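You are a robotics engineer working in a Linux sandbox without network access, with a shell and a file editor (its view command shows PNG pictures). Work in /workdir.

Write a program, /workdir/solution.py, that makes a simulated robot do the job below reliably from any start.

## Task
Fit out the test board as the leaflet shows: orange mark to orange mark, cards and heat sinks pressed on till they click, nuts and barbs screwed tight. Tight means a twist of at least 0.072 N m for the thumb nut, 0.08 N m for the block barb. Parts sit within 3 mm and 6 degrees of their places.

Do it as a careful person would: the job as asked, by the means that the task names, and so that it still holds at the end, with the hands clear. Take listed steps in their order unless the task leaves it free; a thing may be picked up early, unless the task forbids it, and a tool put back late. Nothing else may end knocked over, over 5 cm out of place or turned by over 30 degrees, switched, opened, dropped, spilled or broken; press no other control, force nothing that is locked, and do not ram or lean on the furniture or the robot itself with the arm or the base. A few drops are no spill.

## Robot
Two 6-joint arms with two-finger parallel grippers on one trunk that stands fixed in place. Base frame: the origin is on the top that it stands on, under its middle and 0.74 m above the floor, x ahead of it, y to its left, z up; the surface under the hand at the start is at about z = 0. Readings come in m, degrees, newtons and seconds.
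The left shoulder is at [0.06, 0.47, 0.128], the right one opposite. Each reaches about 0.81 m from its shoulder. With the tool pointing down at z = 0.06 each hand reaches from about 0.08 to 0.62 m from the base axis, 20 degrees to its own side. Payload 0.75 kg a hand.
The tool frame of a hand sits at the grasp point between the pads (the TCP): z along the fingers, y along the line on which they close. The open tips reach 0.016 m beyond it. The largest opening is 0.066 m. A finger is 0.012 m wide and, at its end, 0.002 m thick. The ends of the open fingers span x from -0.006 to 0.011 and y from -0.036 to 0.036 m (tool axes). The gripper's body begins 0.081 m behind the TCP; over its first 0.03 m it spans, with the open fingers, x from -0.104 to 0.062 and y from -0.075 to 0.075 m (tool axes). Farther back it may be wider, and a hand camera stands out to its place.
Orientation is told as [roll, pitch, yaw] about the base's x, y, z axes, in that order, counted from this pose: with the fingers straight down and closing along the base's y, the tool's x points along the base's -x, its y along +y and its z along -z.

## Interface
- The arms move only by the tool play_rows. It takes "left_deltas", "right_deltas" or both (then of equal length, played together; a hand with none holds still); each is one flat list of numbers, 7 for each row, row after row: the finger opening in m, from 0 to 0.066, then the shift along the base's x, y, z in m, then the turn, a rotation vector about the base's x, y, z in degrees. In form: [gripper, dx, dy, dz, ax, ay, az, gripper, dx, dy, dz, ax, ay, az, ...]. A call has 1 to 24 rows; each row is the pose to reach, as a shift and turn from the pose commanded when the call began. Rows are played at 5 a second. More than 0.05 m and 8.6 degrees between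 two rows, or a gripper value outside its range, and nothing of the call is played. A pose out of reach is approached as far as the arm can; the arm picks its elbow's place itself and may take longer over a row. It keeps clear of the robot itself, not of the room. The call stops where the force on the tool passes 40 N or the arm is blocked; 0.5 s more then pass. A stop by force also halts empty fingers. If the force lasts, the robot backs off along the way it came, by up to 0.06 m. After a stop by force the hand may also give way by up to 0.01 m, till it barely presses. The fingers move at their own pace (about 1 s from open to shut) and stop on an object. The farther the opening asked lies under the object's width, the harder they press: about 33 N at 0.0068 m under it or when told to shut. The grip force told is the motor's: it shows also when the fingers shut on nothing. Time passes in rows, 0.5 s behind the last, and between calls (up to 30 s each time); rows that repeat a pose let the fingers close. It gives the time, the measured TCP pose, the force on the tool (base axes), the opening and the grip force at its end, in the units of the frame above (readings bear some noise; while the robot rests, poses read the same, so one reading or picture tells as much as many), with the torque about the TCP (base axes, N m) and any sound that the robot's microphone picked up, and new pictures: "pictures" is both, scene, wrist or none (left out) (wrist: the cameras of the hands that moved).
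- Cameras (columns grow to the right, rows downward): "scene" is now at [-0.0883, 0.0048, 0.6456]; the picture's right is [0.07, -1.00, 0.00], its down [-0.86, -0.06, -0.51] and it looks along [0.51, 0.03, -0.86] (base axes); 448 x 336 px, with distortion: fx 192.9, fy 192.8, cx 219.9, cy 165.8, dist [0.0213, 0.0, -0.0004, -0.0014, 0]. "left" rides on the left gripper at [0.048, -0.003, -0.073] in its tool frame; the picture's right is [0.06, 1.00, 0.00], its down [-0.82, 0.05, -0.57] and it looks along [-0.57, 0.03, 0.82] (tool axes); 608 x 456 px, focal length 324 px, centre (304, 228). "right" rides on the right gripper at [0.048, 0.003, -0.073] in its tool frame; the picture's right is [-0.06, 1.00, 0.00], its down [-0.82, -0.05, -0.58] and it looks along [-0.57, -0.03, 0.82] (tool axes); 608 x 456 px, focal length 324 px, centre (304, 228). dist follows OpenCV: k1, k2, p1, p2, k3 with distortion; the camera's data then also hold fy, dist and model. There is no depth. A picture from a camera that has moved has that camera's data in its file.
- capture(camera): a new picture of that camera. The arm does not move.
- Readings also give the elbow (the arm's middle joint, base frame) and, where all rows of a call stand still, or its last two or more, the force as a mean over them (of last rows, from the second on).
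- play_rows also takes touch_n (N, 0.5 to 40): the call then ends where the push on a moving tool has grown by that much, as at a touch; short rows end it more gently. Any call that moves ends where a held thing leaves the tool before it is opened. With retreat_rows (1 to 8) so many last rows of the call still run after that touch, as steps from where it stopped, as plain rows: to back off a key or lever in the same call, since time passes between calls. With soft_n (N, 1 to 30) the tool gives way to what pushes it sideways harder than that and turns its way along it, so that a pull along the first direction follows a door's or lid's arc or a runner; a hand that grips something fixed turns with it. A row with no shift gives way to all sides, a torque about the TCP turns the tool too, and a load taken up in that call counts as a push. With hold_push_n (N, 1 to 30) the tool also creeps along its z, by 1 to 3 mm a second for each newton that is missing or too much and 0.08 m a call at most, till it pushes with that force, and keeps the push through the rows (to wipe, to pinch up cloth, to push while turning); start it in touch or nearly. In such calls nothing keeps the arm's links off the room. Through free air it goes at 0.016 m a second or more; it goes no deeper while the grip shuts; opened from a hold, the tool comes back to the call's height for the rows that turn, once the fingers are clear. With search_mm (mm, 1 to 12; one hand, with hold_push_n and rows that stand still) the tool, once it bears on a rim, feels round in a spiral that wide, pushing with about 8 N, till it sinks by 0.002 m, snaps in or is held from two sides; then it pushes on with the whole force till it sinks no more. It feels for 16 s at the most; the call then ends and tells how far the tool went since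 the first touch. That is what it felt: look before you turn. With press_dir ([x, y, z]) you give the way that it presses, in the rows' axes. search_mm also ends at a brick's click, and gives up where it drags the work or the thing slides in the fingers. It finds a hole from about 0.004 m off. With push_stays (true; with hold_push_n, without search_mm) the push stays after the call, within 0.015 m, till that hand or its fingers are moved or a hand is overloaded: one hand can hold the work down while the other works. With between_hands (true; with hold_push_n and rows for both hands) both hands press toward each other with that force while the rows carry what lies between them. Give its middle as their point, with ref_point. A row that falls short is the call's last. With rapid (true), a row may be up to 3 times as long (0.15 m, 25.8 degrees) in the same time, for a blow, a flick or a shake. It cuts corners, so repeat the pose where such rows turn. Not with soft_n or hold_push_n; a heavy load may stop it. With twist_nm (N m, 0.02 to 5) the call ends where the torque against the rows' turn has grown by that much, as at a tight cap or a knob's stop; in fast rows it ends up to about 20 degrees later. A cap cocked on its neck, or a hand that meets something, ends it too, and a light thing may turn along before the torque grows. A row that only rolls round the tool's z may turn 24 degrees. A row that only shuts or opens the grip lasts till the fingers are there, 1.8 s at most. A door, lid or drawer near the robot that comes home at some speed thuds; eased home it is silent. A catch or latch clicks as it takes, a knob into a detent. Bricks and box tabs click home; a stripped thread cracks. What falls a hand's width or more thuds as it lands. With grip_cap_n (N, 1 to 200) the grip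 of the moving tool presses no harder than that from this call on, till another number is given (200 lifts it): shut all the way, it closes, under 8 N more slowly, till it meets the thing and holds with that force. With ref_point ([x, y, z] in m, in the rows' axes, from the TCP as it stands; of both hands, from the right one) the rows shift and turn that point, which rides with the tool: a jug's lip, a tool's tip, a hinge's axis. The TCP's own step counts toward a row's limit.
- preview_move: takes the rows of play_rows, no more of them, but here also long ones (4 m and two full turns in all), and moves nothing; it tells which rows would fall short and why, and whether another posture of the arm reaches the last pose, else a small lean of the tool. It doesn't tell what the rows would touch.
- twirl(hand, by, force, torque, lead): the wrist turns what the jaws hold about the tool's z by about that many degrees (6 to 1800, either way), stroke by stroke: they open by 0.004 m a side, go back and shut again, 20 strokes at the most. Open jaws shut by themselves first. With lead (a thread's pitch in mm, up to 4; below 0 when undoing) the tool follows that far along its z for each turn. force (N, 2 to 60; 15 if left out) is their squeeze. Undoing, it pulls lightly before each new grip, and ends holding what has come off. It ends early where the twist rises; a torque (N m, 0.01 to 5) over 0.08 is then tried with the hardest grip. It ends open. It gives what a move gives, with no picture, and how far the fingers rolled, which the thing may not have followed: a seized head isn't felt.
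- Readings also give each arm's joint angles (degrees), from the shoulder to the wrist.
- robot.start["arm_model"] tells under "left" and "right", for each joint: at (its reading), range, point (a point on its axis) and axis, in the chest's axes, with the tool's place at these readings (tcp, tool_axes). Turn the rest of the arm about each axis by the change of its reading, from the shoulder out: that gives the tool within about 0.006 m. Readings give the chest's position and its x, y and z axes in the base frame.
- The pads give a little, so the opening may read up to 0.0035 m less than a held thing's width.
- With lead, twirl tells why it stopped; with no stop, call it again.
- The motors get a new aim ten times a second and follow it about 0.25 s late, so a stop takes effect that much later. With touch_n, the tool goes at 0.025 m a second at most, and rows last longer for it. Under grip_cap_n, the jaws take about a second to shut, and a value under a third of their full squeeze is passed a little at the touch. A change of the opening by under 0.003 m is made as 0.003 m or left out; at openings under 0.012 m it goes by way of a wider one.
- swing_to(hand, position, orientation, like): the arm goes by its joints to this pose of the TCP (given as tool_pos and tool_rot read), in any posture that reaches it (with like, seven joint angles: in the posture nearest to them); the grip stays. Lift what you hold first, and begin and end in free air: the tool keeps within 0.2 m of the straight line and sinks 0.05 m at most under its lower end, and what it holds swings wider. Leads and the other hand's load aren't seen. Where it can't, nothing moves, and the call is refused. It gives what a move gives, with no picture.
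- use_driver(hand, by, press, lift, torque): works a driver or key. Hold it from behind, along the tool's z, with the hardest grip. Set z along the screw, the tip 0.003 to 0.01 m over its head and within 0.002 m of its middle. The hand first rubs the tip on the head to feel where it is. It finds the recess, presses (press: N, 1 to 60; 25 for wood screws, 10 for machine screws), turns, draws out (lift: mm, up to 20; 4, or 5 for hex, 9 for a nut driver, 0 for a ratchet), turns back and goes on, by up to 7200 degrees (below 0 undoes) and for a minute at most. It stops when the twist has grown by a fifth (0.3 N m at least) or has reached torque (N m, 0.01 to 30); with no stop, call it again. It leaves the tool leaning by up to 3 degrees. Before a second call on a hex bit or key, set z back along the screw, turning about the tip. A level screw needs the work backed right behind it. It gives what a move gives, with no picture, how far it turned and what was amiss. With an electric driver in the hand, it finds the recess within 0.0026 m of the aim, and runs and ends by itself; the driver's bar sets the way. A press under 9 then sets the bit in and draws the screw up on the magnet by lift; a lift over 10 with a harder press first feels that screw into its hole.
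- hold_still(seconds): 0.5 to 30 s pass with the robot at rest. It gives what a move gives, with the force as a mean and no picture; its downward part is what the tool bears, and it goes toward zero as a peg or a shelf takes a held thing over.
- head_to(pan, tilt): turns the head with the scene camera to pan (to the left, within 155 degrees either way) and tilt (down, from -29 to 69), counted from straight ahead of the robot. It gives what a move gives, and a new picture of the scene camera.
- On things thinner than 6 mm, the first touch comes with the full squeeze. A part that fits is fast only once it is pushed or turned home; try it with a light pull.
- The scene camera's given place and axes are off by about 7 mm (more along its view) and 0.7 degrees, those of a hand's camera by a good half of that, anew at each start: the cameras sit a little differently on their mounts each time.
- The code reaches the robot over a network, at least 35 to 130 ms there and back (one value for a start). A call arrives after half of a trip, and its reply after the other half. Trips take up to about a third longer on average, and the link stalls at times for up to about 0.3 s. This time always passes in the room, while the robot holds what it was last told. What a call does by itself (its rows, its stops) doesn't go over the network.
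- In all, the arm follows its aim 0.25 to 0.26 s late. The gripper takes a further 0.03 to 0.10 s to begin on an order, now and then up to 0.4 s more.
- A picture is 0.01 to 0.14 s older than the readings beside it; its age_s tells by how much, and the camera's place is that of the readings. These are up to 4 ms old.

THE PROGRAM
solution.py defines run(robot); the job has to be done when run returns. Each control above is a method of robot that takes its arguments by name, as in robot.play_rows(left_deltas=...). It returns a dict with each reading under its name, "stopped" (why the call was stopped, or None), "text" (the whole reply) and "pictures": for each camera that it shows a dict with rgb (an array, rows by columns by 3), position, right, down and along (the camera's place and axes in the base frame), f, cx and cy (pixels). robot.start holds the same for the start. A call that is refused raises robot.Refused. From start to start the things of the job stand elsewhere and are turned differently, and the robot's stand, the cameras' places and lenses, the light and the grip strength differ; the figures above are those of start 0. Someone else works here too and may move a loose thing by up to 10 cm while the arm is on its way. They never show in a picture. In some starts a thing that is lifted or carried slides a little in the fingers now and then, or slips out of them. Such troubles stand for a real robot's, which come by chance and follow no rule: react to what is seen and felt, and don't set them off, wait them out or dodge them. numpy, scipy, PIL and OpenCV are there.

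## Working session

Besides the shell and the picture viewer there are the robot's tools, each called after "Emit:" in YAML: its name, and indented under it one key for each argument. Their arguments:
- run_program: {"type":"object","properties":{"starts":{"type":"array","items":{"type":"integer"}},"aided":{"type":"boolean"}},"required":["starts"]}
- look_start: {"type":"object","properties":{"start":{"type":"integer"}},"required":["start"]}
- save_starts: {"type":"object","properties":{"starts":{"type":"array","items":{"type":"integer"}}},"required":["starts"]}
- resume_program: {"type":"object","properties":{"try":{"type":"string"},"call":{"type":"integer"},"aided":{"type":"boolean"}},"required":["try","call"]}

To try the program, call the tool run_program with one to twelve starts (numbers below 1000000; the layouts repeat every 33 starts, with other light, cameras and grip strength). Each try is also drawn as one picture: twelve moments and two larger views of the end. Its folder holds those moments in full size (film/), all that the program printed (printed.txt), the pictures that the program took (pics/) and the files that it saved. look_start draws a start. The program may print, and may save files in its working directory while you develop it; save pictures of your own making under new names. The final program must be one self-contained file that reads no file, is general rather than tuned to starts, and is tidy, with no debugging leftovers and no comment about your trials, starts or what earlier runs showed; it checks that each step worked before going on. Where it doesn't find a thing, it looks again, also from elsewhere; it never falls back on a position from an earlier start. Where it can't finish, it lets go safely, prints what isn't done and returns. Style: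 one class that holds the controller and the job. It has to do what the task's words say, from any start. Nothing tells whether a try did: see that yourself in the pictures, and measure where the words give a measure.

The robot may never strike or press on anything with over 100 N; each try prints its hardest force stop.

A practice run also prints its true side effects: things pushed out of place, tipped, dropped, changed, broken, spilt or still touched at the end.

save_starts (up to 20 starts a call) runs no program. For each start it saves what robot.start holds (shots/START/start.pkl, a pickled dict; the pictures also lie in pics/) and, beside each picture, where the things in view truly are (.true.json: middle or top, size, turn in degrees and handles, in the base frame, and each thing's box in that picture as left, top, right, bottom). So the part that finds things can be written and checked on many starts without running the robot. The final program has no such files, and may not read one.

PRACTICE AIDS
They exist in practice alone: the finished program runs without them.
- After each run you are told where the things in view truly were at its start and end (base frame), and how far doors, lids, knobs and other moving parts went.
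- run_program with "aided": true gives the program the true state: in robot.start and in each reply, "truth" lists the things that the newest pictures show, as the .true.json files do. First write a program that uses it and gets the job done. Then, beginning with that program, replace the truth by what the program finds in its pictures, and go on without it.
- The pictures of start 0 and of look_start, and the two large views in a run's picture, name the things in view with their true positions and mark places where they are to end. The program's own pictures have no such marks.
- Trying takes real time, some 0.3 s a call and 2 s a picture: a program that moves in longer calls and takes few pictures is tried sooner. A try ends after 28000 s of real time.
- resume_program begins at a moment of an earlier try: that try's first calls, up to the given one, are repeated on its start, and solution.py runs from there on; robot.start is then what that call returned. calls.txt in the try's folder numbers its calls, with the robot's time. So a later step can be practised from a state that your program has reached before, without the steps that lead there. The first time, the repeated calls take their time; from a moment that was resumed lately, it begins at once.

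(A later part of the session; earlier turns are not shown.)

Emit:
run_program:
  starts: [75,76]
  aided: true

```text
start 75: the program ran to its end; ended at 2636 s after 1726 calls; force stops 0; side effects: none; picture: runs/030_start75/film.png
truly, at the start (base frame, m): processor middle [0.273, -0.235, 0.011], turned 5.0 degrees; water block middle [0.39, -0.275, 0.014], turned -84.0 degrees; mounting spring middle [0.35, -0.189, 0.009], turned 50.0 degrees; mounting spring middle [0.326, -0.154, 0.014], turned 64.0 degrees; mounting spring middle [0.506, -0.302, 0.009], turned -147.0 degrees; mounting spring middle [0.1, -0.221, 0.009], turned 16.0 degrees; narrow heat sink middle [0.07, 0.312, 0.007], turned -176.0 degrees; long heat sink middle [0.285, 0.404, 0.007], turned 105.0 degrees; square heat sink middle [0.21, 0.417, 0.008], turned -102.0 degrees; thumb nut middle [0.221, -0.341, 0.012], turned -70.0 degrees; thumb nut middle [0.024, -0.287, 0.008], turned 76.0 degrees; thumb nut middle [0.128, -0.125, 0.008], turned -94.0 degrees; thumb nut middle [0.422, -0.08, 0.008], turned -33.0 degrees; block barb middle [0.445, -0.366, 0.01], turned -26.0 degrees; block barb middle [0.26, -0.315, 0.014], turned 175.0 degrees; memory stick middle [0.245, 0.258, 0.022], turned -90.0 degrees
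truly, at the end (base frame, m): water block middle [0.254, -0.024, 0.036], turned -90.0 degrees; mounting spring middle [0.297, -0.064, 0.038], turned -66.0 degrees; mounting spring middle [0.209, -0.065, 0.038], turned -72.0 degrees; mounting spring middle [0.209, 0.016, 0.038], turned -148.0 degrees; narrow heat sink middle [0.185, -0.025, 0.027], turned -90.0 degrees; long heat sink middle [0.345, 0.02, 0.023], turned -90.0 degrees; square heat sink middle [0.345, -0.073, 0.024], turned 90.0 degrees; thumb nut middle [0.297, 0.015, 0.055], turned -67.0 degrees; thumb nut middle [0.209, -0.065, 0.055], turned -162.0 degrees; thumb nut middle [0.209, 0.015, 0.055], turned -154.0 degrees; thumb nut middle [0.297, -0.065, 0.055], turned -6.0 degrees; block barb middle [0.254, -0.002, 0.06], turned 93.0 degrees; block barb middle [0.254, -0.046, 0.06], turned -32.0 degrees; memory stick middle [0.253, 0.075, 0.035], turned -90.0 degrees; memory stick middle [0.253, -0.103, 0.035], turned -90.0 degrees; memory stick middle [0.253, 0.053, 0.035], turned -90.0 degrees

start 76: the program ran to its end; ended at 2443 s after 1489 calls; force stops 0; side effects: none; picture: runs/030_start76/film.png
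truly, at the start (base frame, m): processor middle [0.242, -0.125, 0.016], turned -1.0 degrees; water block middle [0.445, -0.131, 0.014], turned 30.0 degrees; mounting spring middle [0.294, -0.266, 0.013], turned -17.0 degrees; mounting spring middle [0.179, -0.177, 0.009], turned -105.0 degrees; mounting spring middle [0.378, -0.24, 0.006], turned 80.0 degrees; mounting spring middle [0.081, -0.11, 0.009], turned 132.0 degrees; narrow heat sink middle [0.091, 0.084, 0.007], turned -89.0 degrees; long heat sink middle [0.296, 0.553, 0.007], turned 40.0 degrees; square heat sink middle [0.515, 0.362, 0.008], turned -132.0 degrees; thumb nut middle [0.161, 0.004, 0.008], turned 54.0 degrees; thumb nut middle [0.478, 0.203, 0.008], turned 122.0 degrees; thumb nut middle [0.318, -0.194, 0.012], turned 56.0 degrees; thumb nut middle [0.13, -0.181, 0.008], turned 154.0 degrees; block barb middle [0.144, 0.079, 0.01], turned -150.0 degrees; block barb middle [0.103, -0.004, 0.01], turned -22.0 degrees; memory stick middle [0.295, 0.358, 0.022], turned -90.0 degrees
truly, at the end (base frame, m): water block middle [0.303, 0.075, 0.036], turned 90.0 degrees; narrow heat sink middle [0.235, 0.075, 0.027], turned -90.0 degrees; long heat sink middle [0.395, 0.12, 0.023], turned -90.0 degrees; square heat sink middle [0.395, 0.027, 0.024], turned 90.0 degrees; thumb nut middle [0.347, 0.115, 0.055], turned 155.0 degrees; thumb nut middle [0.347, 0.035, 0.055], turned -24.0 degrees; thumb nut middle [0.259, 0.035, 0.055], turned 124.0 degrees; thumb nut middle [0.259, 0.115, 0.055], turned -31.0 degrees; block barb middle [0.304, 0.053, 0.06], turned 126.0 degrees; block barb middle [0.303, 0.097, 0.06], turned 107.0 degrees; memory stick middle [0.303, -0.003, 0.035], turned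 -90.0 degrees; memory stick middle [0.303, -0.027, 0.035], turned -90.0 degrees; memory stick middle [0.303, 0.153, 0.035], turned -90.0 degrees; memory stick middle [0.303, 0.176, 0.035], turned -90.0 degrees; graphics card middle [0.429, 0.085, 0.049], turned -90.0 degrees; gold bent tube middle [0.322, -0.491, 0.041], turned -27.0 degrees
```

```bash
cd /workdir; for d in runs/030_*; do echo $d; grep -E "^Setback|GAVE UP|^LEFT|Traceback|Error|^missing|search |^=====" $d/out.txt | uniq -c; tail -1 $d/out.txt; done
```

```text
runs/030_start75
      1 missing [] t None
      1 ===== processor t 195.7
      1 ===== long heat sink t 242.4
      1 Setback: the long heat sink is not where it was.
      1      search long heat sink [ 140.96 -296.78    8.78]
      1 ===== square heat sink t 471.2
      1 ===== narrow heat sink t 565.9
      1 ===== water block t 720.2
      1 ===== mounting spring t 769.1
      1 ===== mounting spring t 817.0
      1 ===== mounting spring t 870.2
      1 ===== mounting spring t 957.9
      2 Setback: the mounting spring is not where it was.
      1      search mounting spring [-152.76 -196.1     9.  ]
      1 ===== thumb nut t 1087.5
      1 ===== thumb nut t 1239.9
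      1 ===== thumb nut t 1420.6
      1 ===== thumb nut t 1604.8
      1 ===== block barb t 1786.8
      1 ===== block barb t 1919.3
      1 ===== memory stick t 2090.5
      1 ===== memory stick t 2179.3
      1 ===== memory stick t 2241.2
      1 ===== memory stick t 2393.6
      1 ===== graphics card t 2545.5
      1 LEFT []
saved state.pkl 1726 calls 5531 s real 238.1 s cpu, t 2636.0
runs/030_start76
      1 missing [] t None
      1 ===== processor t 224.5
      1 ===== long heat sink t 271.4
      1 ===== square heat sink t 326.1
      1 ===== narrow heat sink t 381.0
      1 ===== water block t 522.0
      1 ===== mounting spring t 574.8
      1 ===== mounting spring t 633.0
      1 ===== mounting spring t 685.2
      1 ===== mounting spring t 779.0
      1 Setback: the mounting spring is not where it was.
      1      search mounting spring [  75.19 -315.22    6.06]
      1 ===== thumb nut t 955.0
      1 ===== thumb nut t 1131.3
      1 ===== thumb nut t 1312.4
      1 ===== thumb nut t 1561.7
      1 ===== block barb t 1783.9
      1 ===== block barb t 1961.3
      1 ===== memory stick t 2100.9
      1 ===== memory stick t 2166.2
      1 ===== memory stick t 2226.8
      1 ===== memory stick t 2281.5
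      1 ===== graphics card t 2339.9
      1 LEFT []
saved state.pkl 1489 calls 5046 s real 214.3 s cpu, t 2442.5
```

View /workdir/runs/030_start75/film.png

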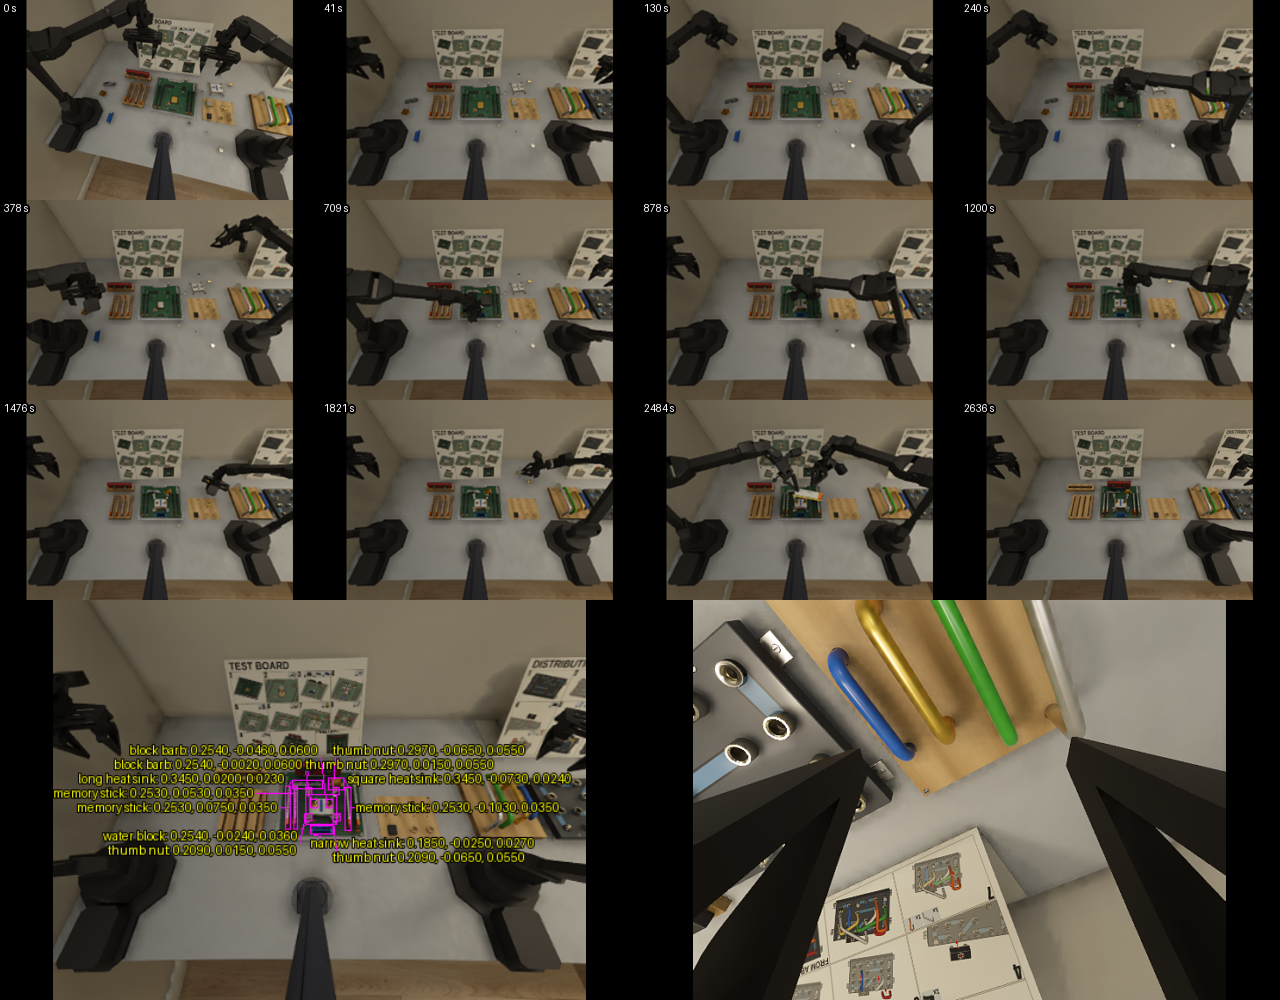

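View /workdir/runs/030_start76/film.png

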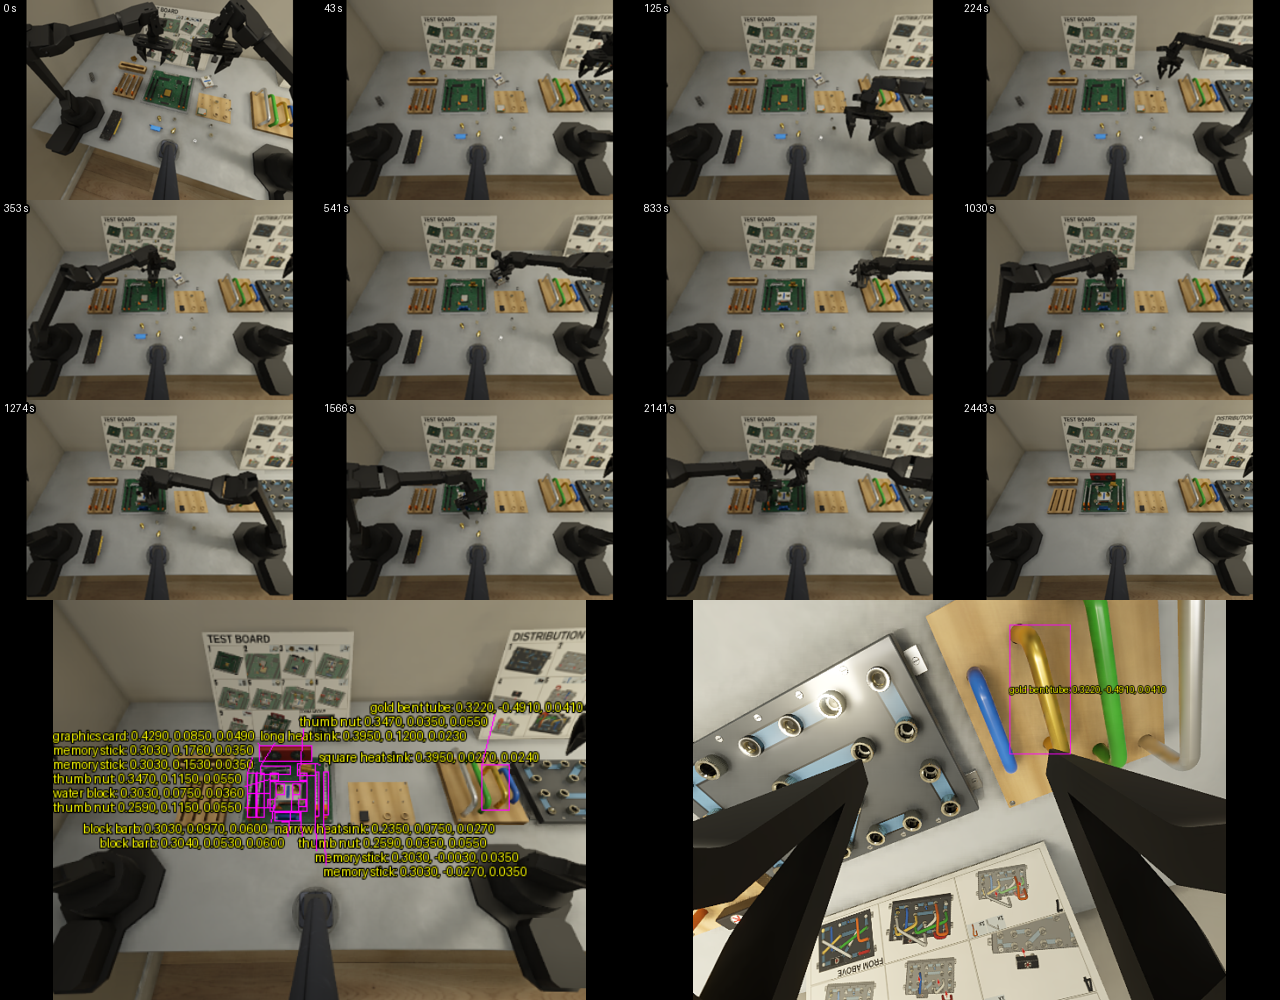

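```bash
cd /workdir; for r in 024 025 026 027 028 030; do for d in runs/${r}_*; do echo -n "$d "; tail -1 $d/out.txt; done; done; ls -la --time-style=full-iso runs/030_start75 | head -20; nproc; uptime
```

```text
runs/024_start0 saved state.pkl 217 calls 562 s real 4.8 s cpu, t 320.4
runs/024_start1 saved state.pkl 365 calls 889 s real 17.0 s cpu, t 525.3
runs/024_start12 saved state.pkl 592 calls 1192 s real 12.4 s cpu, t 740.5
runs/024_start4 saved state.pkl 597 calls 1263 s real 64.5 s cpu, t 803.6
runs/024_start7 saved state.pkl 375 calls 1006 s real 9.6 s cpu, t 580.4
runs/025_start0 right 1 23 right hand would fall short: row 13, 14, 15, 16, 17, 18, 19, 20, 21, 22, 23 (row 13: the arm would meet the robot's body; short by 0.009 m and 0.0 degrees; no clear posture reaches the last pose from here)
runs/025_start1 right 1 23 right hand would fall short: row 22, 23 (row 22: the arm would meet the robot's body; short by 0.006 m and 0.0 degrees; no clear posture reaches the last pose from here; it does with the tool turned by [13.0, 8.0, 1.0] degrees about the base axes)
runs/026_start0 saved state.pkl 134 calls 296 s real 11.7 s cpu, t 190.1
runs/026_start1 saved state.pkl 1873 calls 4424 s real 636.6 s cpu, t 3150.4
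runs/026_start12 saved state.pkl 171 calls 339 s real 13.2 s cpu, t 220.0
runs/026_start4 saved state.pkl 118 calls 245 s real 9.4 s cpu, t 160.7
runs/026_start7 saved state.pkl 175 calls 395 s real 14.4 s cpu, t 246.1
runs/027_start11 saved state.pkl 850 calls 1859 s real 189.9 s cpu, t 1273.8
runs/027_start14 saved state.pkl 1633 calls 3621 s real 188.9 s cpu, t 2384.4
runs/027_start2 saved state.pkl 1529 calls 3566 s real 124.0 s cpu, t 2388.2
runs/027_start20 saved state.pkl 917 calls 1976 s real 235.8 s cpu, t 1383.0
runs/027_start23 saved state.pkl 1587 calls 3622 s real 120.7 s cpu, t 2385.4
runs/027_start5 saved state.pkl 1523 calls 3429 s real 147.0 s cpu, t 2265.6
runs/027_start6 saved state.pkl 907 calls 2024 s real 117.8 s cpu, t 1373.5
runs/027_start8 saved state.pkl 587 calls 1207 s real 92.0 s cpu, t 797.8
runs/028_start35 saved state.pkl 1557 calls 5191 s real 168.7 s cpu, t 2468.6
runs/028_start36 saved state.pkl 859 calls 2806 s real 268.7 s cpu, t 1420.4
runs/028_start38 saved state.pkl 1454 calls 5042 s real 145.1 s cpu, t 2328.1
runs/028_start41 saved state.pkl 1589 calls 5491 s real 320.3 s cpu, t 2590.7
runs/028_start46 saved state.pkl 1450 calls 4877 s real 141.9 s cpu, t 2222.9
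runs/028_start47 saved state.pkl 1412 calls 4866 s real 154.4 s cpu, t 2250.1
runs/028_start48 saved state.pkl 557 calls 1760 s real 159.4 s cpu, t 884.8
runs/028_start53 saved state.pkl 1556 calls 5348 s real 325.0 s cpu, t 2549.6
runs/028_start56 saved state.pkl 1717 calls 5983 s real 288.4 s cpu, t 2800.4
runs/028_start62 saved state.pkl 1327 calls 4773 s real 192.9 s cpu, t 2174.2
runs/030_start75 saved state.pkl 1726 calls 5531 s real 238.1 s cpu, t 2636.0
runs/030_start76 saved state.pkl 1489 calls 5046 s real 214.3 s cpu, t 2442.5
total 2268
drwxr-xr-x  5 agent agent    4096 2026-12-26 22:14:19.051708854 +0000 .
drwxr-xr-x 90 agent agent    4096 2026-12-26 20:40:15.539439058 +0000 ..
-rw-r--r--  1 agent agent   38835 1970-01-01 00:00:00.000000000 +0000 calls.txt
drwxr-xr-x  2 agent agent    4096 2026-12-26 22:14:18.915708847 +0000 film
-rw-r--r--  1 agent agent 1229703 1970-01-01 00:00:00.000000000 +0000 film.png
-rw-r--r--  1 agent agent   54912 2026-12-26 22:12:29.599703621 +0000 out.txt
drwxr-xr-x  2 agent agent   36864 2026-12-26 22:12:24.172338659 +0000 pics
-rw-r--r--  1 agent agent       0 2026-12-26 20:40:14.501647759 +0000 printed.txt
-rw-r--r--  1 agent agent     150 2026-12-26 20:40:13.884042549 +0000 solution.py
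-rw-r--r--  1 agent agent  907470 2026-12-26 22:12:29.595703621 +0000 state.pkl
drwxr-xr-x  2 agent agent   20480 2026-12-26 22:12:24.231703364 +0000 w
2
 22:16:04 up 13:14,  0 users,  load average: 0.04, 0.05, 0.07
```

```bash
cd /workdir; grep "^saved" runs/030_start75/out.txt | awk '{print $3,$5,$8,$NF}' | awk 'NR%3==0' ; echo; grep "^saved" runs/028_start47/out.txt | awk '{print $3,$5,$8,$NF}' | awk 'NR%3==0'; head -30 runs/030_start75/calls.txt; awk '{print $3}' runs/030_start75/calls.txt | sort | uniq -c | sort -rn | head
```

```text
139 579 52.7 None
328 1212 87.9 None
467 1684 102.0 None
518 1851 110.0 None
571 2045 115.4 None
691 2480 147.2 None
802 2816 154.2 None
954 3253 168.3 None
1141 3859 178.2 None
1283 4311 204.7 None
1398 4645 209.8 None
1511 4955 221.8 None
1657 5380 234.0 None

171 654 55.2 None
225 788 61.1 None
336 1042 69.6 None
389 1184 76.1 None
441 1334 80.9 None
530 1618 95.1 None
631 2004 100.4 None
753 2457 111.5 None
942 3183 119.9 None
1065 3659 133.0 None
1160 4112 136.6 None
1254 4422 143.4 None
1350 4691 148.9 None
1 0.8 s swing_to
2 3.1 s play_rows
3 3.9 s swing_to
4 6.3 s play_rows
5 7.5 s head_to
6 7.6 s capture
7 11.6 s play_rows
8 11.6 s capture
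9 16.2 s play_rows
10 16.2 s capture
11 20.0 s play_rows
12 20.1 s capture
13 23.9 s play_rows
14 23.9 s capture
15 26.4 s play_rows
16 26.4 s capture
17 29.5 s play_rows
18 29.5 s capture
19 33.0 s play_rows
20 33.1 s capture
21 36.3 s play_rows
22 36.4 s capture
23 40.1 s play_rows
24 41.5 s play_rows
25 41.5 s capture
26 43.3 s play_rows
27 43.4 s capture
28 45.0 s play_rows
29 45.1 s capture
30 49.1 s play_rows
   1726 s
```

```bash
cd /workdir/dev; cat lg.sh; ./lg.sh 030_start75 'stroke|regrip|press |spiral|saved|aimed|dipped|examined|tighten' | awk 'NR>60' | cut -c1-190 | head -230
```

```text
#!/bin/bash
# lg.sh run [extra exclusion regex]
grep -v -E "^saved|stops so far: [0-9]+, the hardest at [0-9]+ N  $|stray \[${2:+|$2}" /workdir/runs/$1/out.txt | sed -e 's/; the commanded pose.*//' -e "s/stray change.*//" -e "s/{'stopped.*//" -e 's/-0\.0\b/0/g' -e 's/\b0\.0\b/0/g' -e 's/  */ /g' | cut -c1-230
 324 settled [-0.3 0.3 0.2 | -0.1 0.2 -0.4] 
 326 closed -1.20 30.60 
 328 other [-0.1 0 0.1 | 0 -0.2 0] 1.23 1.22 0.57 0.57 
 328 grip [-1.0 0 0.1 | 0.1 -0.6 0.2] 0.57 [-0.7 0 -0.3 | 0.1 -0.5 0.2] False 
 331 other [-0.5 0.4 -3.7 | -1.9 -2.9 -1.3] 0.30 0.47 0.30 0.47 
 331 grip [0 0 0 | 0.7 0.2 0] 0.47 [-0.6 0 -0.3 | 0.8 -0.3 0.2] False 
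 333 other [0.2 0 -0.3 | 0 0.2 0] 0.52 0.52 0.52 0.52 
 333 grip [0 0 0 | 0 0 0] 0.52 [-0.6 0 -0.3 | 0.9 -0.3 0.2] False 
 340 lowered [0 -1.8 1.8 | -0.6 0.6 -0.3] [ 6.4 -10.7 0.3] 
 341 other [-0.4 0.1 0.7 | -0.1 -0.4 0] 0.48 0.51 0.48 0.51 
 341 grip [0 0 0 | 0.2 -0.1 0] 0.51 [-0.6 -0.1 -0.4 | 1.0 -0.4 0.2] False 
 341 lodged 1.70 
 349 play_rows heard: snap 
 359 verified [0.1 -0.1 0.3 | -0.1 -0.7 0] 0.61 proud 0.56 square heat sink at [ 92.1 -48.1 24.3] up [-0.01 0. 1. ] true [ 92. -48. 24.] yaw 90.0 tilt 0 
===== narrow heat sink t 565.9
 take narrow heat sink left IMPROVISED skew 11 span 24 lean 18 w 20 fits False
 366 stand-off [0 0.2 -0.1 | 0.1 -0.4 -0.2] 0.63 
 368 arrived [-0.9 1.0 0.1 | 0 0.1 -0.1] 
 369 settled [-0.6 0.1 0 | -0.1 -0.1 0.3] 
 371 closed -0.80 31.30 
 373 other [0.1 -0.1 -0.2 | 1.2 0.3 0.4] 1.59 1.57 0.67 0.69 
 373 grip [0.1 0.1 -0.7 | -1.1 -2.0 1.2] 0.69 [0.7 0.1 -0.6 | -1.0 -2.0 1.2] False 
 375 other [-0.2 -0.1 0.3 | 0.6 -0.5 0.2] 1.53 1.54 0.63 0.66 
 375 grip [0 0.1 -0.1 | -1.1 0 -0.4] 0.66 [0.7 0.2 -0.7 | -2.2 -2.0 0.7] False 
 377 put [0.8 -0.9 -1.0 | -0.3 0 -0.2] 
 take narrow heat sink left 36 lean 45 w 48 fits False
 389 stand-off [-0.2 -0.3 0.2 | -0.2 0 0.1] 0.66 
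 391 arrived [-0.5 0.5 -0.8 | 0.3 0 -0.2] 
 392 settled [0.4 0 -0.2 | 0.3 -0.3 -0.1] 
 394 closed -1.20 31.00 
 396 other [-0.2 0 0.4 | 0.5 -0.1 0.3] 1.70 1.69 0.75 0.74 
 396 grip [-0.6 0 0.6 | -0.1 -0.4 0.1] 0.74 [-0.2 0 0.5 | -0.1 0 0.1] False 
 399 other [-0.1 -0.6 4.0 | 0 10.2 0.1] 1.70 1.76 0.71 0.77 
 399 grip [0 0 0.1 | 0.3 0.4 0.1] 0.77 [-0.2 0 0.6 | 0.2 0.4 0.2] False 
 401 put [1.0 -0.2 -0.1 | -0.4 -0.3 0.4] 
 take narrow heat sink left 9 lean 30 w 14 fits True
 413 stand-off [0.1 0 -0.2 | -0.3 0 -0.2] 0.62 
 415 arrived [0.6 0.7 0 | -0.1 0.1 0] 
 415 settled [0.6 0.7 0 | -0.1 0.1 0] 
 417 closed -1.20 31.20 
 419 other [-0.2 0 0.4 | 0 -0.1 0] 1.46 1.45 0.59 0.60 
 419 grip [-0.4 -0.1 -0.1 | 0 0.2 0.5] 0.60 [-1.0 -0.1 0.3 | 0 0.3 0.5] False 
 422 other [-0.1 0 0.4 | 0.1 -0.2 0] 1.36 1.33 0.50 0.49 
 422 grip [0.1 0 0.1 | 0.3 0 -0.1] 0.49 [-0.9 -0.1 0.4 | 0.3 0.3 0.4] False 
 424 put [1.5 -1.2 0 | -0.4 -0.2 0.4] 
 take narrow heat sink left 2 lean 30 w 14 fits True
 436 stand-off [0 0 -0.3 | -0.1 -0.1 0] 0.57 
 438 arrived [0.3 0.6 -0.7 | 0 0.1 0.1] 
 438 settled [0.3 0.6 -0.7 | 0 0.1 0.1] 
 440 closed -1.20 31.40 
 442 other [-0.1 0 0.3 | 0 -0.2 0] 1.32 1.31 0.51 0.51 
 442 grip [-0.6 -0.1 0.3 | 0.3 0.1 0.4] 0.51 [0.2 -0.1 0.6 | 0.3 0.1 0.4] False 
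 444 other [-0.1 0.4 0 | -2.3 -15.2 0.5] 0.58 0.69 0.25 0.55 
 444 grip [0 0.1 0.1 | -0.3 -0.2 -0.3] 0.55 [0.2 -0.1 0.7 | 0 -0.1 0.2] False 
 446 other [-0.2 -0.1 -0.9 | 0.1 -1.6 0.2] 0.50 0.54 0.50 0.54 
 446 grip [0 0 0 | 0.2 -0.2 -0.2] 0.54 [0.2 -0.1 0.7 | 0.2 -0.3 0] False 
 449 other [0 0 0.1 | 0 0 0] 0.51 0.51 0.51 0.51 
 449 grip [0 0 0 | 0 0 0] 0.51 [0.3 -0.1 0.7 | 0.2 -0.3 -0.1] False 
 449 lodged 1.86 
 457 play_rows heard: snap 
 467 verified [-0.2 -0.1 0.4 | 0.3 0.2 -0.2] 0.62 proud 0.57 narrow heat sink at [-68.2 -0.1 26.9] up [-0. 0.01 1. ] true [-68. 0. 27.] yaw -90.0 tilt 0 
===== water block t 720.2
 take water block right 0 lean 0 w 52.2 fits True
 475 stand-off [0.1 -0.2 0.7 | -0.2 0 -0.1] 0.48 
 477 arrived [-0.2 1.7 0.3 | 0.2 -0.1 0] 
 478 settled [0.2 0.1 0.1 | -0.4 -0.3 -0.1] 
 480 closed 1.40 31.10 
 482 other [0 0 0 | -0.1 0 0] 1.06 1.06 0.42 0.42 
 482 grip [-0.6 0 -0.4 | 0.4 -0.1 0.2] 0.42 [-0.6 0 -0.6 | 0.4 0.4 0.2] False 
 484 other [1.2 -0.4 -7.0 | 0.2 -11.6 0] 0.54 0.43 0.19 0.43 
 484 grip [0 0 0 | -0.1 0 -0.1] 0.43 [-0.6 0.1 -0.6 | 0.3 0.3 0.1] False 
 486 other [-0.3 -0.7 -4.2 | -1.2 -33.9 0.7] 0.48 0.45 0.12 0.45 
 486 grip [-0.1 0 0 | 0.2 -0.1 0.1] 0.45 [-0.6 0.1 -0.6 | 0.5 0.3 0.2] False 
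 491 lowered [0.9 1.1 0.8 | -0.3 -0.1 0] [-2.1 -3.9 7.3] 
 492 other [1.0 0.5 0.7 | -0.6 -4.8 0.5] 0.22 0.45 0.22 0.45 
 492 grip [0 0 0 | 0 -0.3 0] 0.45 [-0.6 0.1 -0.5 | 0.5 -0.1 0.2] False 
 492 lodged 0.73 
 502 verified [0.5 0.6 0.4 | -0.2 0 0] 0.49 proud 0.55 water block at [ 0.5 0.6 36.1] up [-0. 0. 1.] true [ 1. 1. 36.] yaw -90.0 tilt 0 
===== mounting spring t 769.1
 take mounting spring right 15 lean 0 w 12 fits True
 511 stand-off [0.3 0.1 0.2 | 1.3 -0.7 -0.3] 0.59 
 513 arrived [0.2 -0.8 0.8 | -0.1 0.1 0] 
 514 settled [-0.5 0 0.1 | 0.1 0.2 -0.1] 
 516 closed -0.80 31.00 
 518 other [1.8 0 -3.0 | -0.4 -3.0 -0.3] 0.97 0.88 0.46 0.43 
 518 grip [-0.6 0.1 -0.6 | 0 -3.3 0] 0.43 [-0.4 0.1 -0.7 | 0 -3.2 0] False 
 520 other [0.4 0.2 -1.4 | 0.7 2.4 -1.6] 0.39 0.44 0.39 0.44 
 520 grip [0 -0.1 0 | -0.9 -0.6 0] 0.44 [-0.4 0.1 -0.7 | -0.9 -3.9 0.1] False 
 522 other [0.1 0 0 | 0.3 4.1 0.4] 0.44 0.41 0.44 0.41 
 522 grip [-0.2 -0.1 -0.1 | 0.2 -0.7 -0.1] 0.41 [-0.5 -0.1 -0.8 | -0.7 -4.6 0] False 
 528 lowered [0.5 0.1 0.7 | -1.3 0.4 2.5] [0.2 0. 9.8] 
 528 lodged 0.69 
 537 verified [0.1 0.3 0.3 | -2.7 0.1 0] 0.56 proud 0.27 mounting spring at [ 44.1 -39.7 38.7] up [0.05 0.01 1. ] true [ 44. -39. 39.] yaw -66.0 tilt 0 
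===== mounting spring t 817.0
 take mounting spring right 35 lean 0 w 12 fits True
 544 stand-off [0 -0.3 0.1 | -2.7 -1.2 0.5] 0.52 
 546 arrived [0.9 0.6 -1.6 | 0 -0.1 0] 
 548 settled [0.7 -0.1 -0.6 | -0.2 0.2 0] 
 550 closed -0.80 30.90 
 552 other [2.1 0 -3.5 | -1.1 -4.8 1.0] 1.14 1.06 0.51 0.46 
 552 grip [-0.6 0.1 -0.2 | 0.6 -0.9 0.1] 0.46 [-1.3 0.1 0.3 | 0.6 -0.8 0.1] False 
 554 other [0.5 -0.2 3.8 | 0.1 -15.0 0.9] 0.40 0.44 0.40 0.44 
 554 grip [0 -0.2 0 | -0.5 0.6 0] 0.44 [-1.3 -0.1 0.3 | 0.1 -0.1 0.1] False 
 556 other [-1.4 0 2.8 | 0.2 1.0 0.7] 0.48 0.47 0.48 0.47 
 556 grip [-0.1 0 0 | 0.3 -0.3 0] 0.47 [-1.4 -0.1 0.3 | 0.3 -0.4 0] False 
 562 lowered [0.3 0.1 0.1 | -0.9 0.8 0.4] [-1.2 -1.1 7.7] 
 562 lodged 0.10 
 571 verified [-0.4 -0.4 0.5 | -0.8 -1.2 -0.1] 0.54 proud 0.45 mounting spring at [43.6 39.6 38.9] up [ 0.01 -0.03 1. ] true [43. 40. 39.] yaw -98.0 tilt 0 
===== mounting spring t 870.2
 take mounting spring right 403 lean 38 w 12 fits False
 578 stand-off [-0.5 -0.1 -0.2 | 0.8 -0.2 -0.4] 0.48 
 580 arrived [0.1 0.7 0.8 | 0 -0.1 0.2] 
 581 settled [0 0.2 0.5 | -0.1 0.1 0] 
 583 closed -0.80 31.10 
 585 other [-7.0 0.7 -9.0 | 0.2 -10.7 2.0] 0.57 0.46 0.33 0.46 
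 585 grip [0 -0.3 -0.1 | 0.5 -1.0 -0.7] 0.46 [-0.5 -0.3 -0.4 | 0.5 -0.9 -0.7] False 
 587 other [-0.8 0 -2.5 | 1.1 23.5 -0.9] 1.01 1.11 0.33 0.53 
 587 grip [0.1 0.2 0 | -0.3 0.7 0.2] 0.53 [-0.3 -0.1 -0.4 | 0.3 -0.1 -0.4] False 
 589 put [0.7 0.2 0.1 | -0.2 -0.1 0] 
 take mounting spring right 35 lean 0 w 12 fits True
 601 stand-off [0.2 0 0 | -1.1 -1.1 0.1] 0.47 
 603 arrived [-1.0 1.0 -0.8 | -0.2 0.1 0] 
 606 settled [0 -0.4 0.3 | -0.5 -0.3 0.1] 
 608 closed -1.20 30.80 
 610 other [1.6 0 -2.5 | -0.3 -3.9 -0.4] 1.11 1.04 0.50 0.47 
 610 grip [-0.4 0 0 | 0.4 -0.8 0.1] 0.47 [-0.6 0 -0.3 | 0.4 -1.2 0] False 
 612 other [-0.4 0 0.5 | 0.4 3.0 -0.6] 0.43 0.50 0.43 0.50 
 612 grip [0 -0.2 0 | 0.2 0.6 0] 0.50 [-0.6 -0.2 -0.3 | 0.6 -0.6 0.1] False 
 614 other [0.3 0 -0.5 | -0.1 0 0.9] 0.51 0.53 0.51 0.53 
 614 grip [0 0 0 | 0.1 0.1 -0.1] 0.53 [-0.6 -0.2 -0.3 | 0.7 -0.5 0] False 
 619 lowered [0.5 0.4 0 | -1.1 0.6 0.1] [-0.1 -1.6 11.6] 
 619 lodged 0.05 
 628 verified [-0.4 -0.4 -0.3 | 0.6 -0.5 -0.1] 0.55 proud -0.27 mounting spring at [-44.4 -40.4 38.1] up [0.01 0.01 1. ] true [-44. -40. 39.] yaw -72.0 tilt 0 
===== mounting spring t 957.9
 take mounting spring right 132 lean 20 w 12 fits True
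 635 stand-off [0.3 0 0 | 0 0.4 0] 0.03 
Setback: the mounting spring is not where it was.
 642 not found mounting spring at [-152.8 -196.1 9. ] up [ 0. -0. 1.] true [-212. -179. 9.] yaw 18.0 tilt 0 0.29 0.32 0.08
Setback: the mounting spring is not where it was.
 search mounting spring [-152.76 -196.1 9. ]
 655 doubtful True mounting spring at [-212.3 -179.2 9. ] up [ 0. -0. 1.] true [-212. -179. 9.] yaw 18.0 tilt 0 1.12 0.86 0.34
 take mounting spring right 203 lean 30 w 12 fits False
 662 stand-off [0.1 0 -0.2 | 0.6 0.1 -0.3] 0.61 
 664 arrived [-0.8 0.7 0.8 | 0.2 -0.2 -0.1] 
 665 settled [-0.6 0.3 0.5 | 0.2 -0.2 0] 
 667 closed -0.80 31.10 
 669 other [0.7 0 1.1 | 0 7.7 0.2] 1.71 1.65 0.77 0.71 
 669 grip [-0.8 0 -0.1 | 0 -0.5 0.1] 0.71 [0.1 0 -0.2 | 0 -0.7 0.1] False 
 671 other [1.1 -0.1 0.4 | 0 8.1 0.7] 1.69 1.65 0.70 0.69 
 671 grip [0 0 0 | -0.1 -0.1 0.1] 0.69 [0.1 0 -0.1 | -0.1 -0.8 0.2] False 
 673 put [0.6 0.7 0.3 | 0.3 -0.2 -0.2] 
 take mounting spring right 19 lean 0 w 12 fits True
 685 stand-off [-0.5 0.3 0.1 | 0.6 1.7 -0.2] 0.53 
 687 arrived [-0.5 0.4 -0.5 | 0 0.2 0] 
 687 settled [-0.5 0.4 -0.5 | 0 0.2 0] 
 689 closed -1.20 31.10 
 691 other [1.0 0 -1.7 | 0.1 -3.2 -0.5] 1.08 1.01 0.54 0.50 
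 691 grip [-0.3 0.1 -0.2 | -0.4 -1.6 -0.1] 0.50 [-0.8 0.1 0.4 | -0.4 -1.7 -0.1] False 
 693 other [-0.8 0 1.0 | 0.5 -0.9 0.4] 0.47 0.47 0.47 0.47 
 693 grip [-0.1 -0.1 0 | -0.3 0.6 0.2] 0.47 [-0.9 0.1 0.4 | -0.7 -1.1 0.1] False 
 695 other [2.0 0.1 -3.5 | 0 -7.1 0.9] 0.52 0.52 0.52 0.52 
 695 grip [-0.1 -0.1 0 | 0.4 0.2 0.1] 0.52 [-1.0 0 0.4 | -0.4 -0.9 0.2] False 
 701 lowered [0.1 0.8 -0.2 | -1.1 0.9 -0.2] [ 0.5 0.1 11.3] 
 701 lodged -0.21 
 710 verified [0.1 0.7 0.7 | -0.5 -0.8 0.1] 0.55 proud 0.69 mounting spring at [-43.9 40.7 39.1] up [-0. 0.02 1. ] true [-44. 41. 39.] yaw -148.0 tilt 0 
===== thumb nut t 1087.5
 take thumb nut right 22 lean 0 w 17.6 fits True
 718 stand-off [0 -0.2 0 | -2.3 -0.6 0] 0.63 
 720 arrived [1.3 -0.9 -1.4 | 0.1 -0.1 -0.1] 
 721 settled [0.5 0.2 -0.8 | 0.4 0.1 -0.1] 
 723 closed -0.80 30.80 
 725 other [0.7 -0.1 7.3 | -1.0 20.0 -1.8] 0.72 0.72 0.28 0.46 
 725 grip [0.1 0 -0.2 | 0.2 1.8 0.2] 0.46 [0.4 0 0.6 | 0.2 1.5 0.2] False 
 727 other [0.1 -0.1 1.0 | -0.1 2.9 1.0] 0.53 0.51 0.53 0.51 
 727 grip [0 0.1 0 | -0.3 -0.3 0.2] 0.51 [0.4 0.1 0.6 | -0.1 1.2 0.4] False 
 729 other [0.4 -0.1 -0.8 | 1.2 -0.2 -0.7] 0.49 0.57 0.49 0.57 
 729 grip [0 0 -0.1 | 0.1 -0.3 0.4] 0.57 [0.4 0.1 0.5 | 0 0.9 0.8] False 
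 734 lowered [0.8 0.5 5.2 | -0.6 0.6 -0.4] [-2. -4.2 11.9] 
 734 lodged 5.18 
 786 play_rows stopped in row 9 (right hand): the torque grew by the amount asked
 792 play_rows stopped in row 5 (right hand): the torque grew by the amount asked
 802 verified [0 -0.1 0.7 | 0.3 0.6 -0.1] 0.52 proud 0.71 thumb nut at [ 44. -40.1 55.4] up [-0. 0.01 1. ] true [ 44. -40. 55.] yaw -6.0 tilt 0 
===== thumb nut t 1239.9
 take thumb nut right 23 lean 0 w 17.6 fits True
 809 stand-off [-0.1 -0.1 0.1 | 0.5 -1.9 0.6] 0.63 
 811 arrived [1.0 -0.2 0.7 | 0.1 -0.1 -0.1] 
 812 settled [0.5 0.7 0.3 | 0.1 -0.1 0.2] 
 814 closed -1.20 31.30 
 816 other [0.5 0 -0.6 | 0 0.9 -0.2] 1.07 1.08 0.57 0.61 
 816 grip [0 0 0.3 | 0.4 1.7 0.2] 0.61 [0.3 0 -0.1 | 0.4 1.8 0.2] False 
 818 other [-0.1 -0.1 0.3 | -0.7 0.1 -0.5] 0.48 0.47 0.48 0.47 
 818 grip [0 -0.2 0 | -0.8 0 0] 0.47 [0.3 -0.1 -0.1 | -0.4 1.8 0.2] False 
 820 other [-0.9 -0.1 1.8 | 1.9 0.5 -1.2] 0.52 0.46 0.52 0.46 
 820 grip [-0.1 -0.1 0 | -1.0 -0.4 0] 0.46 [0.2 -0.2 0 | -1.3 1.4 0.2] False 
 825 lodged 4.28 
 897 play_rows stopped in row 5 (right hand): the torque grew by the amount asked
 906 play_rows stopped in row 13 (right hand): the torque grew by the amount asked
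 916 verified [0.1 0.1 0.8 | -1.8 -0.8 -0.1] 0.60 proud 0.80 thumb nut at [44.1 40.1 55.5] up [-0. -0.03 1. ] true [44. 40. 55.] yaw -67.0 tilt 0 
===== thumb nut t 1420.6
 take thumb nut right 228 lean 38 w 17.6 fits False
 923 stand-off [0 0.3 -0.5 | -0.4 -1.9 -0.2] 0.47 
 925 arrived [0.1 -1.0 1.4 | 0.1 0.1 0.1] 
 927 settled [0.7 0 0.3 | 0.1 -0.2 -0.3] 
 929 closed -1.60 31.20 
 931 other [2.7 0.2 -0.5 | 1.1 19.6 -0.9] 1.30 1.29 0.51 0.52 
 931 grip [-0.5 0.1 0.5 | -0.2 -2.8 -0.1] 0.52 [-0.9 0.1 -0.2 | -0.2 -3.0 -0.1] False 
 933 other [-0.2 0.1 2.2 | 0.6 7.1 -1.7] 1.59 1.46 0.71 0.63 
 933 grip [-0.2 -0.1 0 | 0.4 0.3 0.2] 0.63 [-1.1 0 -0.2 | 0.2 -2.7 0.1] False 
 935 put [0.6 -0.2 -0.2 | -0.3 -0.2 0.1] 
 take thumb nut right 22 lean 0 w 17.6 fits True
 947 stand-off [-0.4 0.7 0.6 | 0.6 2.6 -0.8] 0.68 
 949 arrived [0.5 1.0 0.2 | 0 -0.1 -0.1] 
 950 settled [0.2 0.7 -0.1 | 0 -0.1 -0.1] 
 952 closed -1.20 30.50 
 954 other [0.2 0 -0.2 | 0.1 0.4 0.3] 1.25 1.24 0.59 0.59 
 954 grip [0.1 -0.1 0.4 | -0.6 2.0 0] 0.59 [-0.1 -0.1 0.5 | -0.6 2.1 0] False 
 956 other [-0.1 0.1 0 | -1.7 -3.3 -1.9] 1.08 1.11 0.54 0.55 
 956 grip [0 -0.1 0 | -0.9 -0.2 0] 0.55 [-0.1 -0.1 0.5 | -1.5 1.9 0] False 
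 958 other [0.3 0.1 -0.7 | 4.8 -4.2 0.2] 0.99 1.04 0.49 0.53 
 958 grip [0 0 0 | -0.7 -0.4 0.1] 0.53 [-0.1 -0.1 0.4 | -2.2 1.5 0.1] False 
 963 lodged 4.78 
 1011 play_rows stopped in row 8 (right hand): the torque grew by the amount asked
 1020 play_rows stopped in row 3 (right hand): the torque grew by the amount asked
1030 verified [-0.2 0 0.6 | 1.7 -0.1 0] 0.56 proud 0.56 thumb nut at [-44.2 -40. 55.3] up [0.02 0.02 1. ] true [-44. -40. 55.] yaw -162.0 tilt 0 
===== thumb nut t 1604.8
 take thumb nut right 82 lean 20 w 17.6 fits False
1037 stand-off [0.3 0.1 -0.2 | 0.4 0.1 -0.2] 0.75 
1039 arrived [-0.2 1.7 -0.2 | 0 0 0.1] 
1041 settled [-0.6 -0.2 0.1 | -0.5 0.3 0.4] 
1043 closed -1.60 30.40 
```

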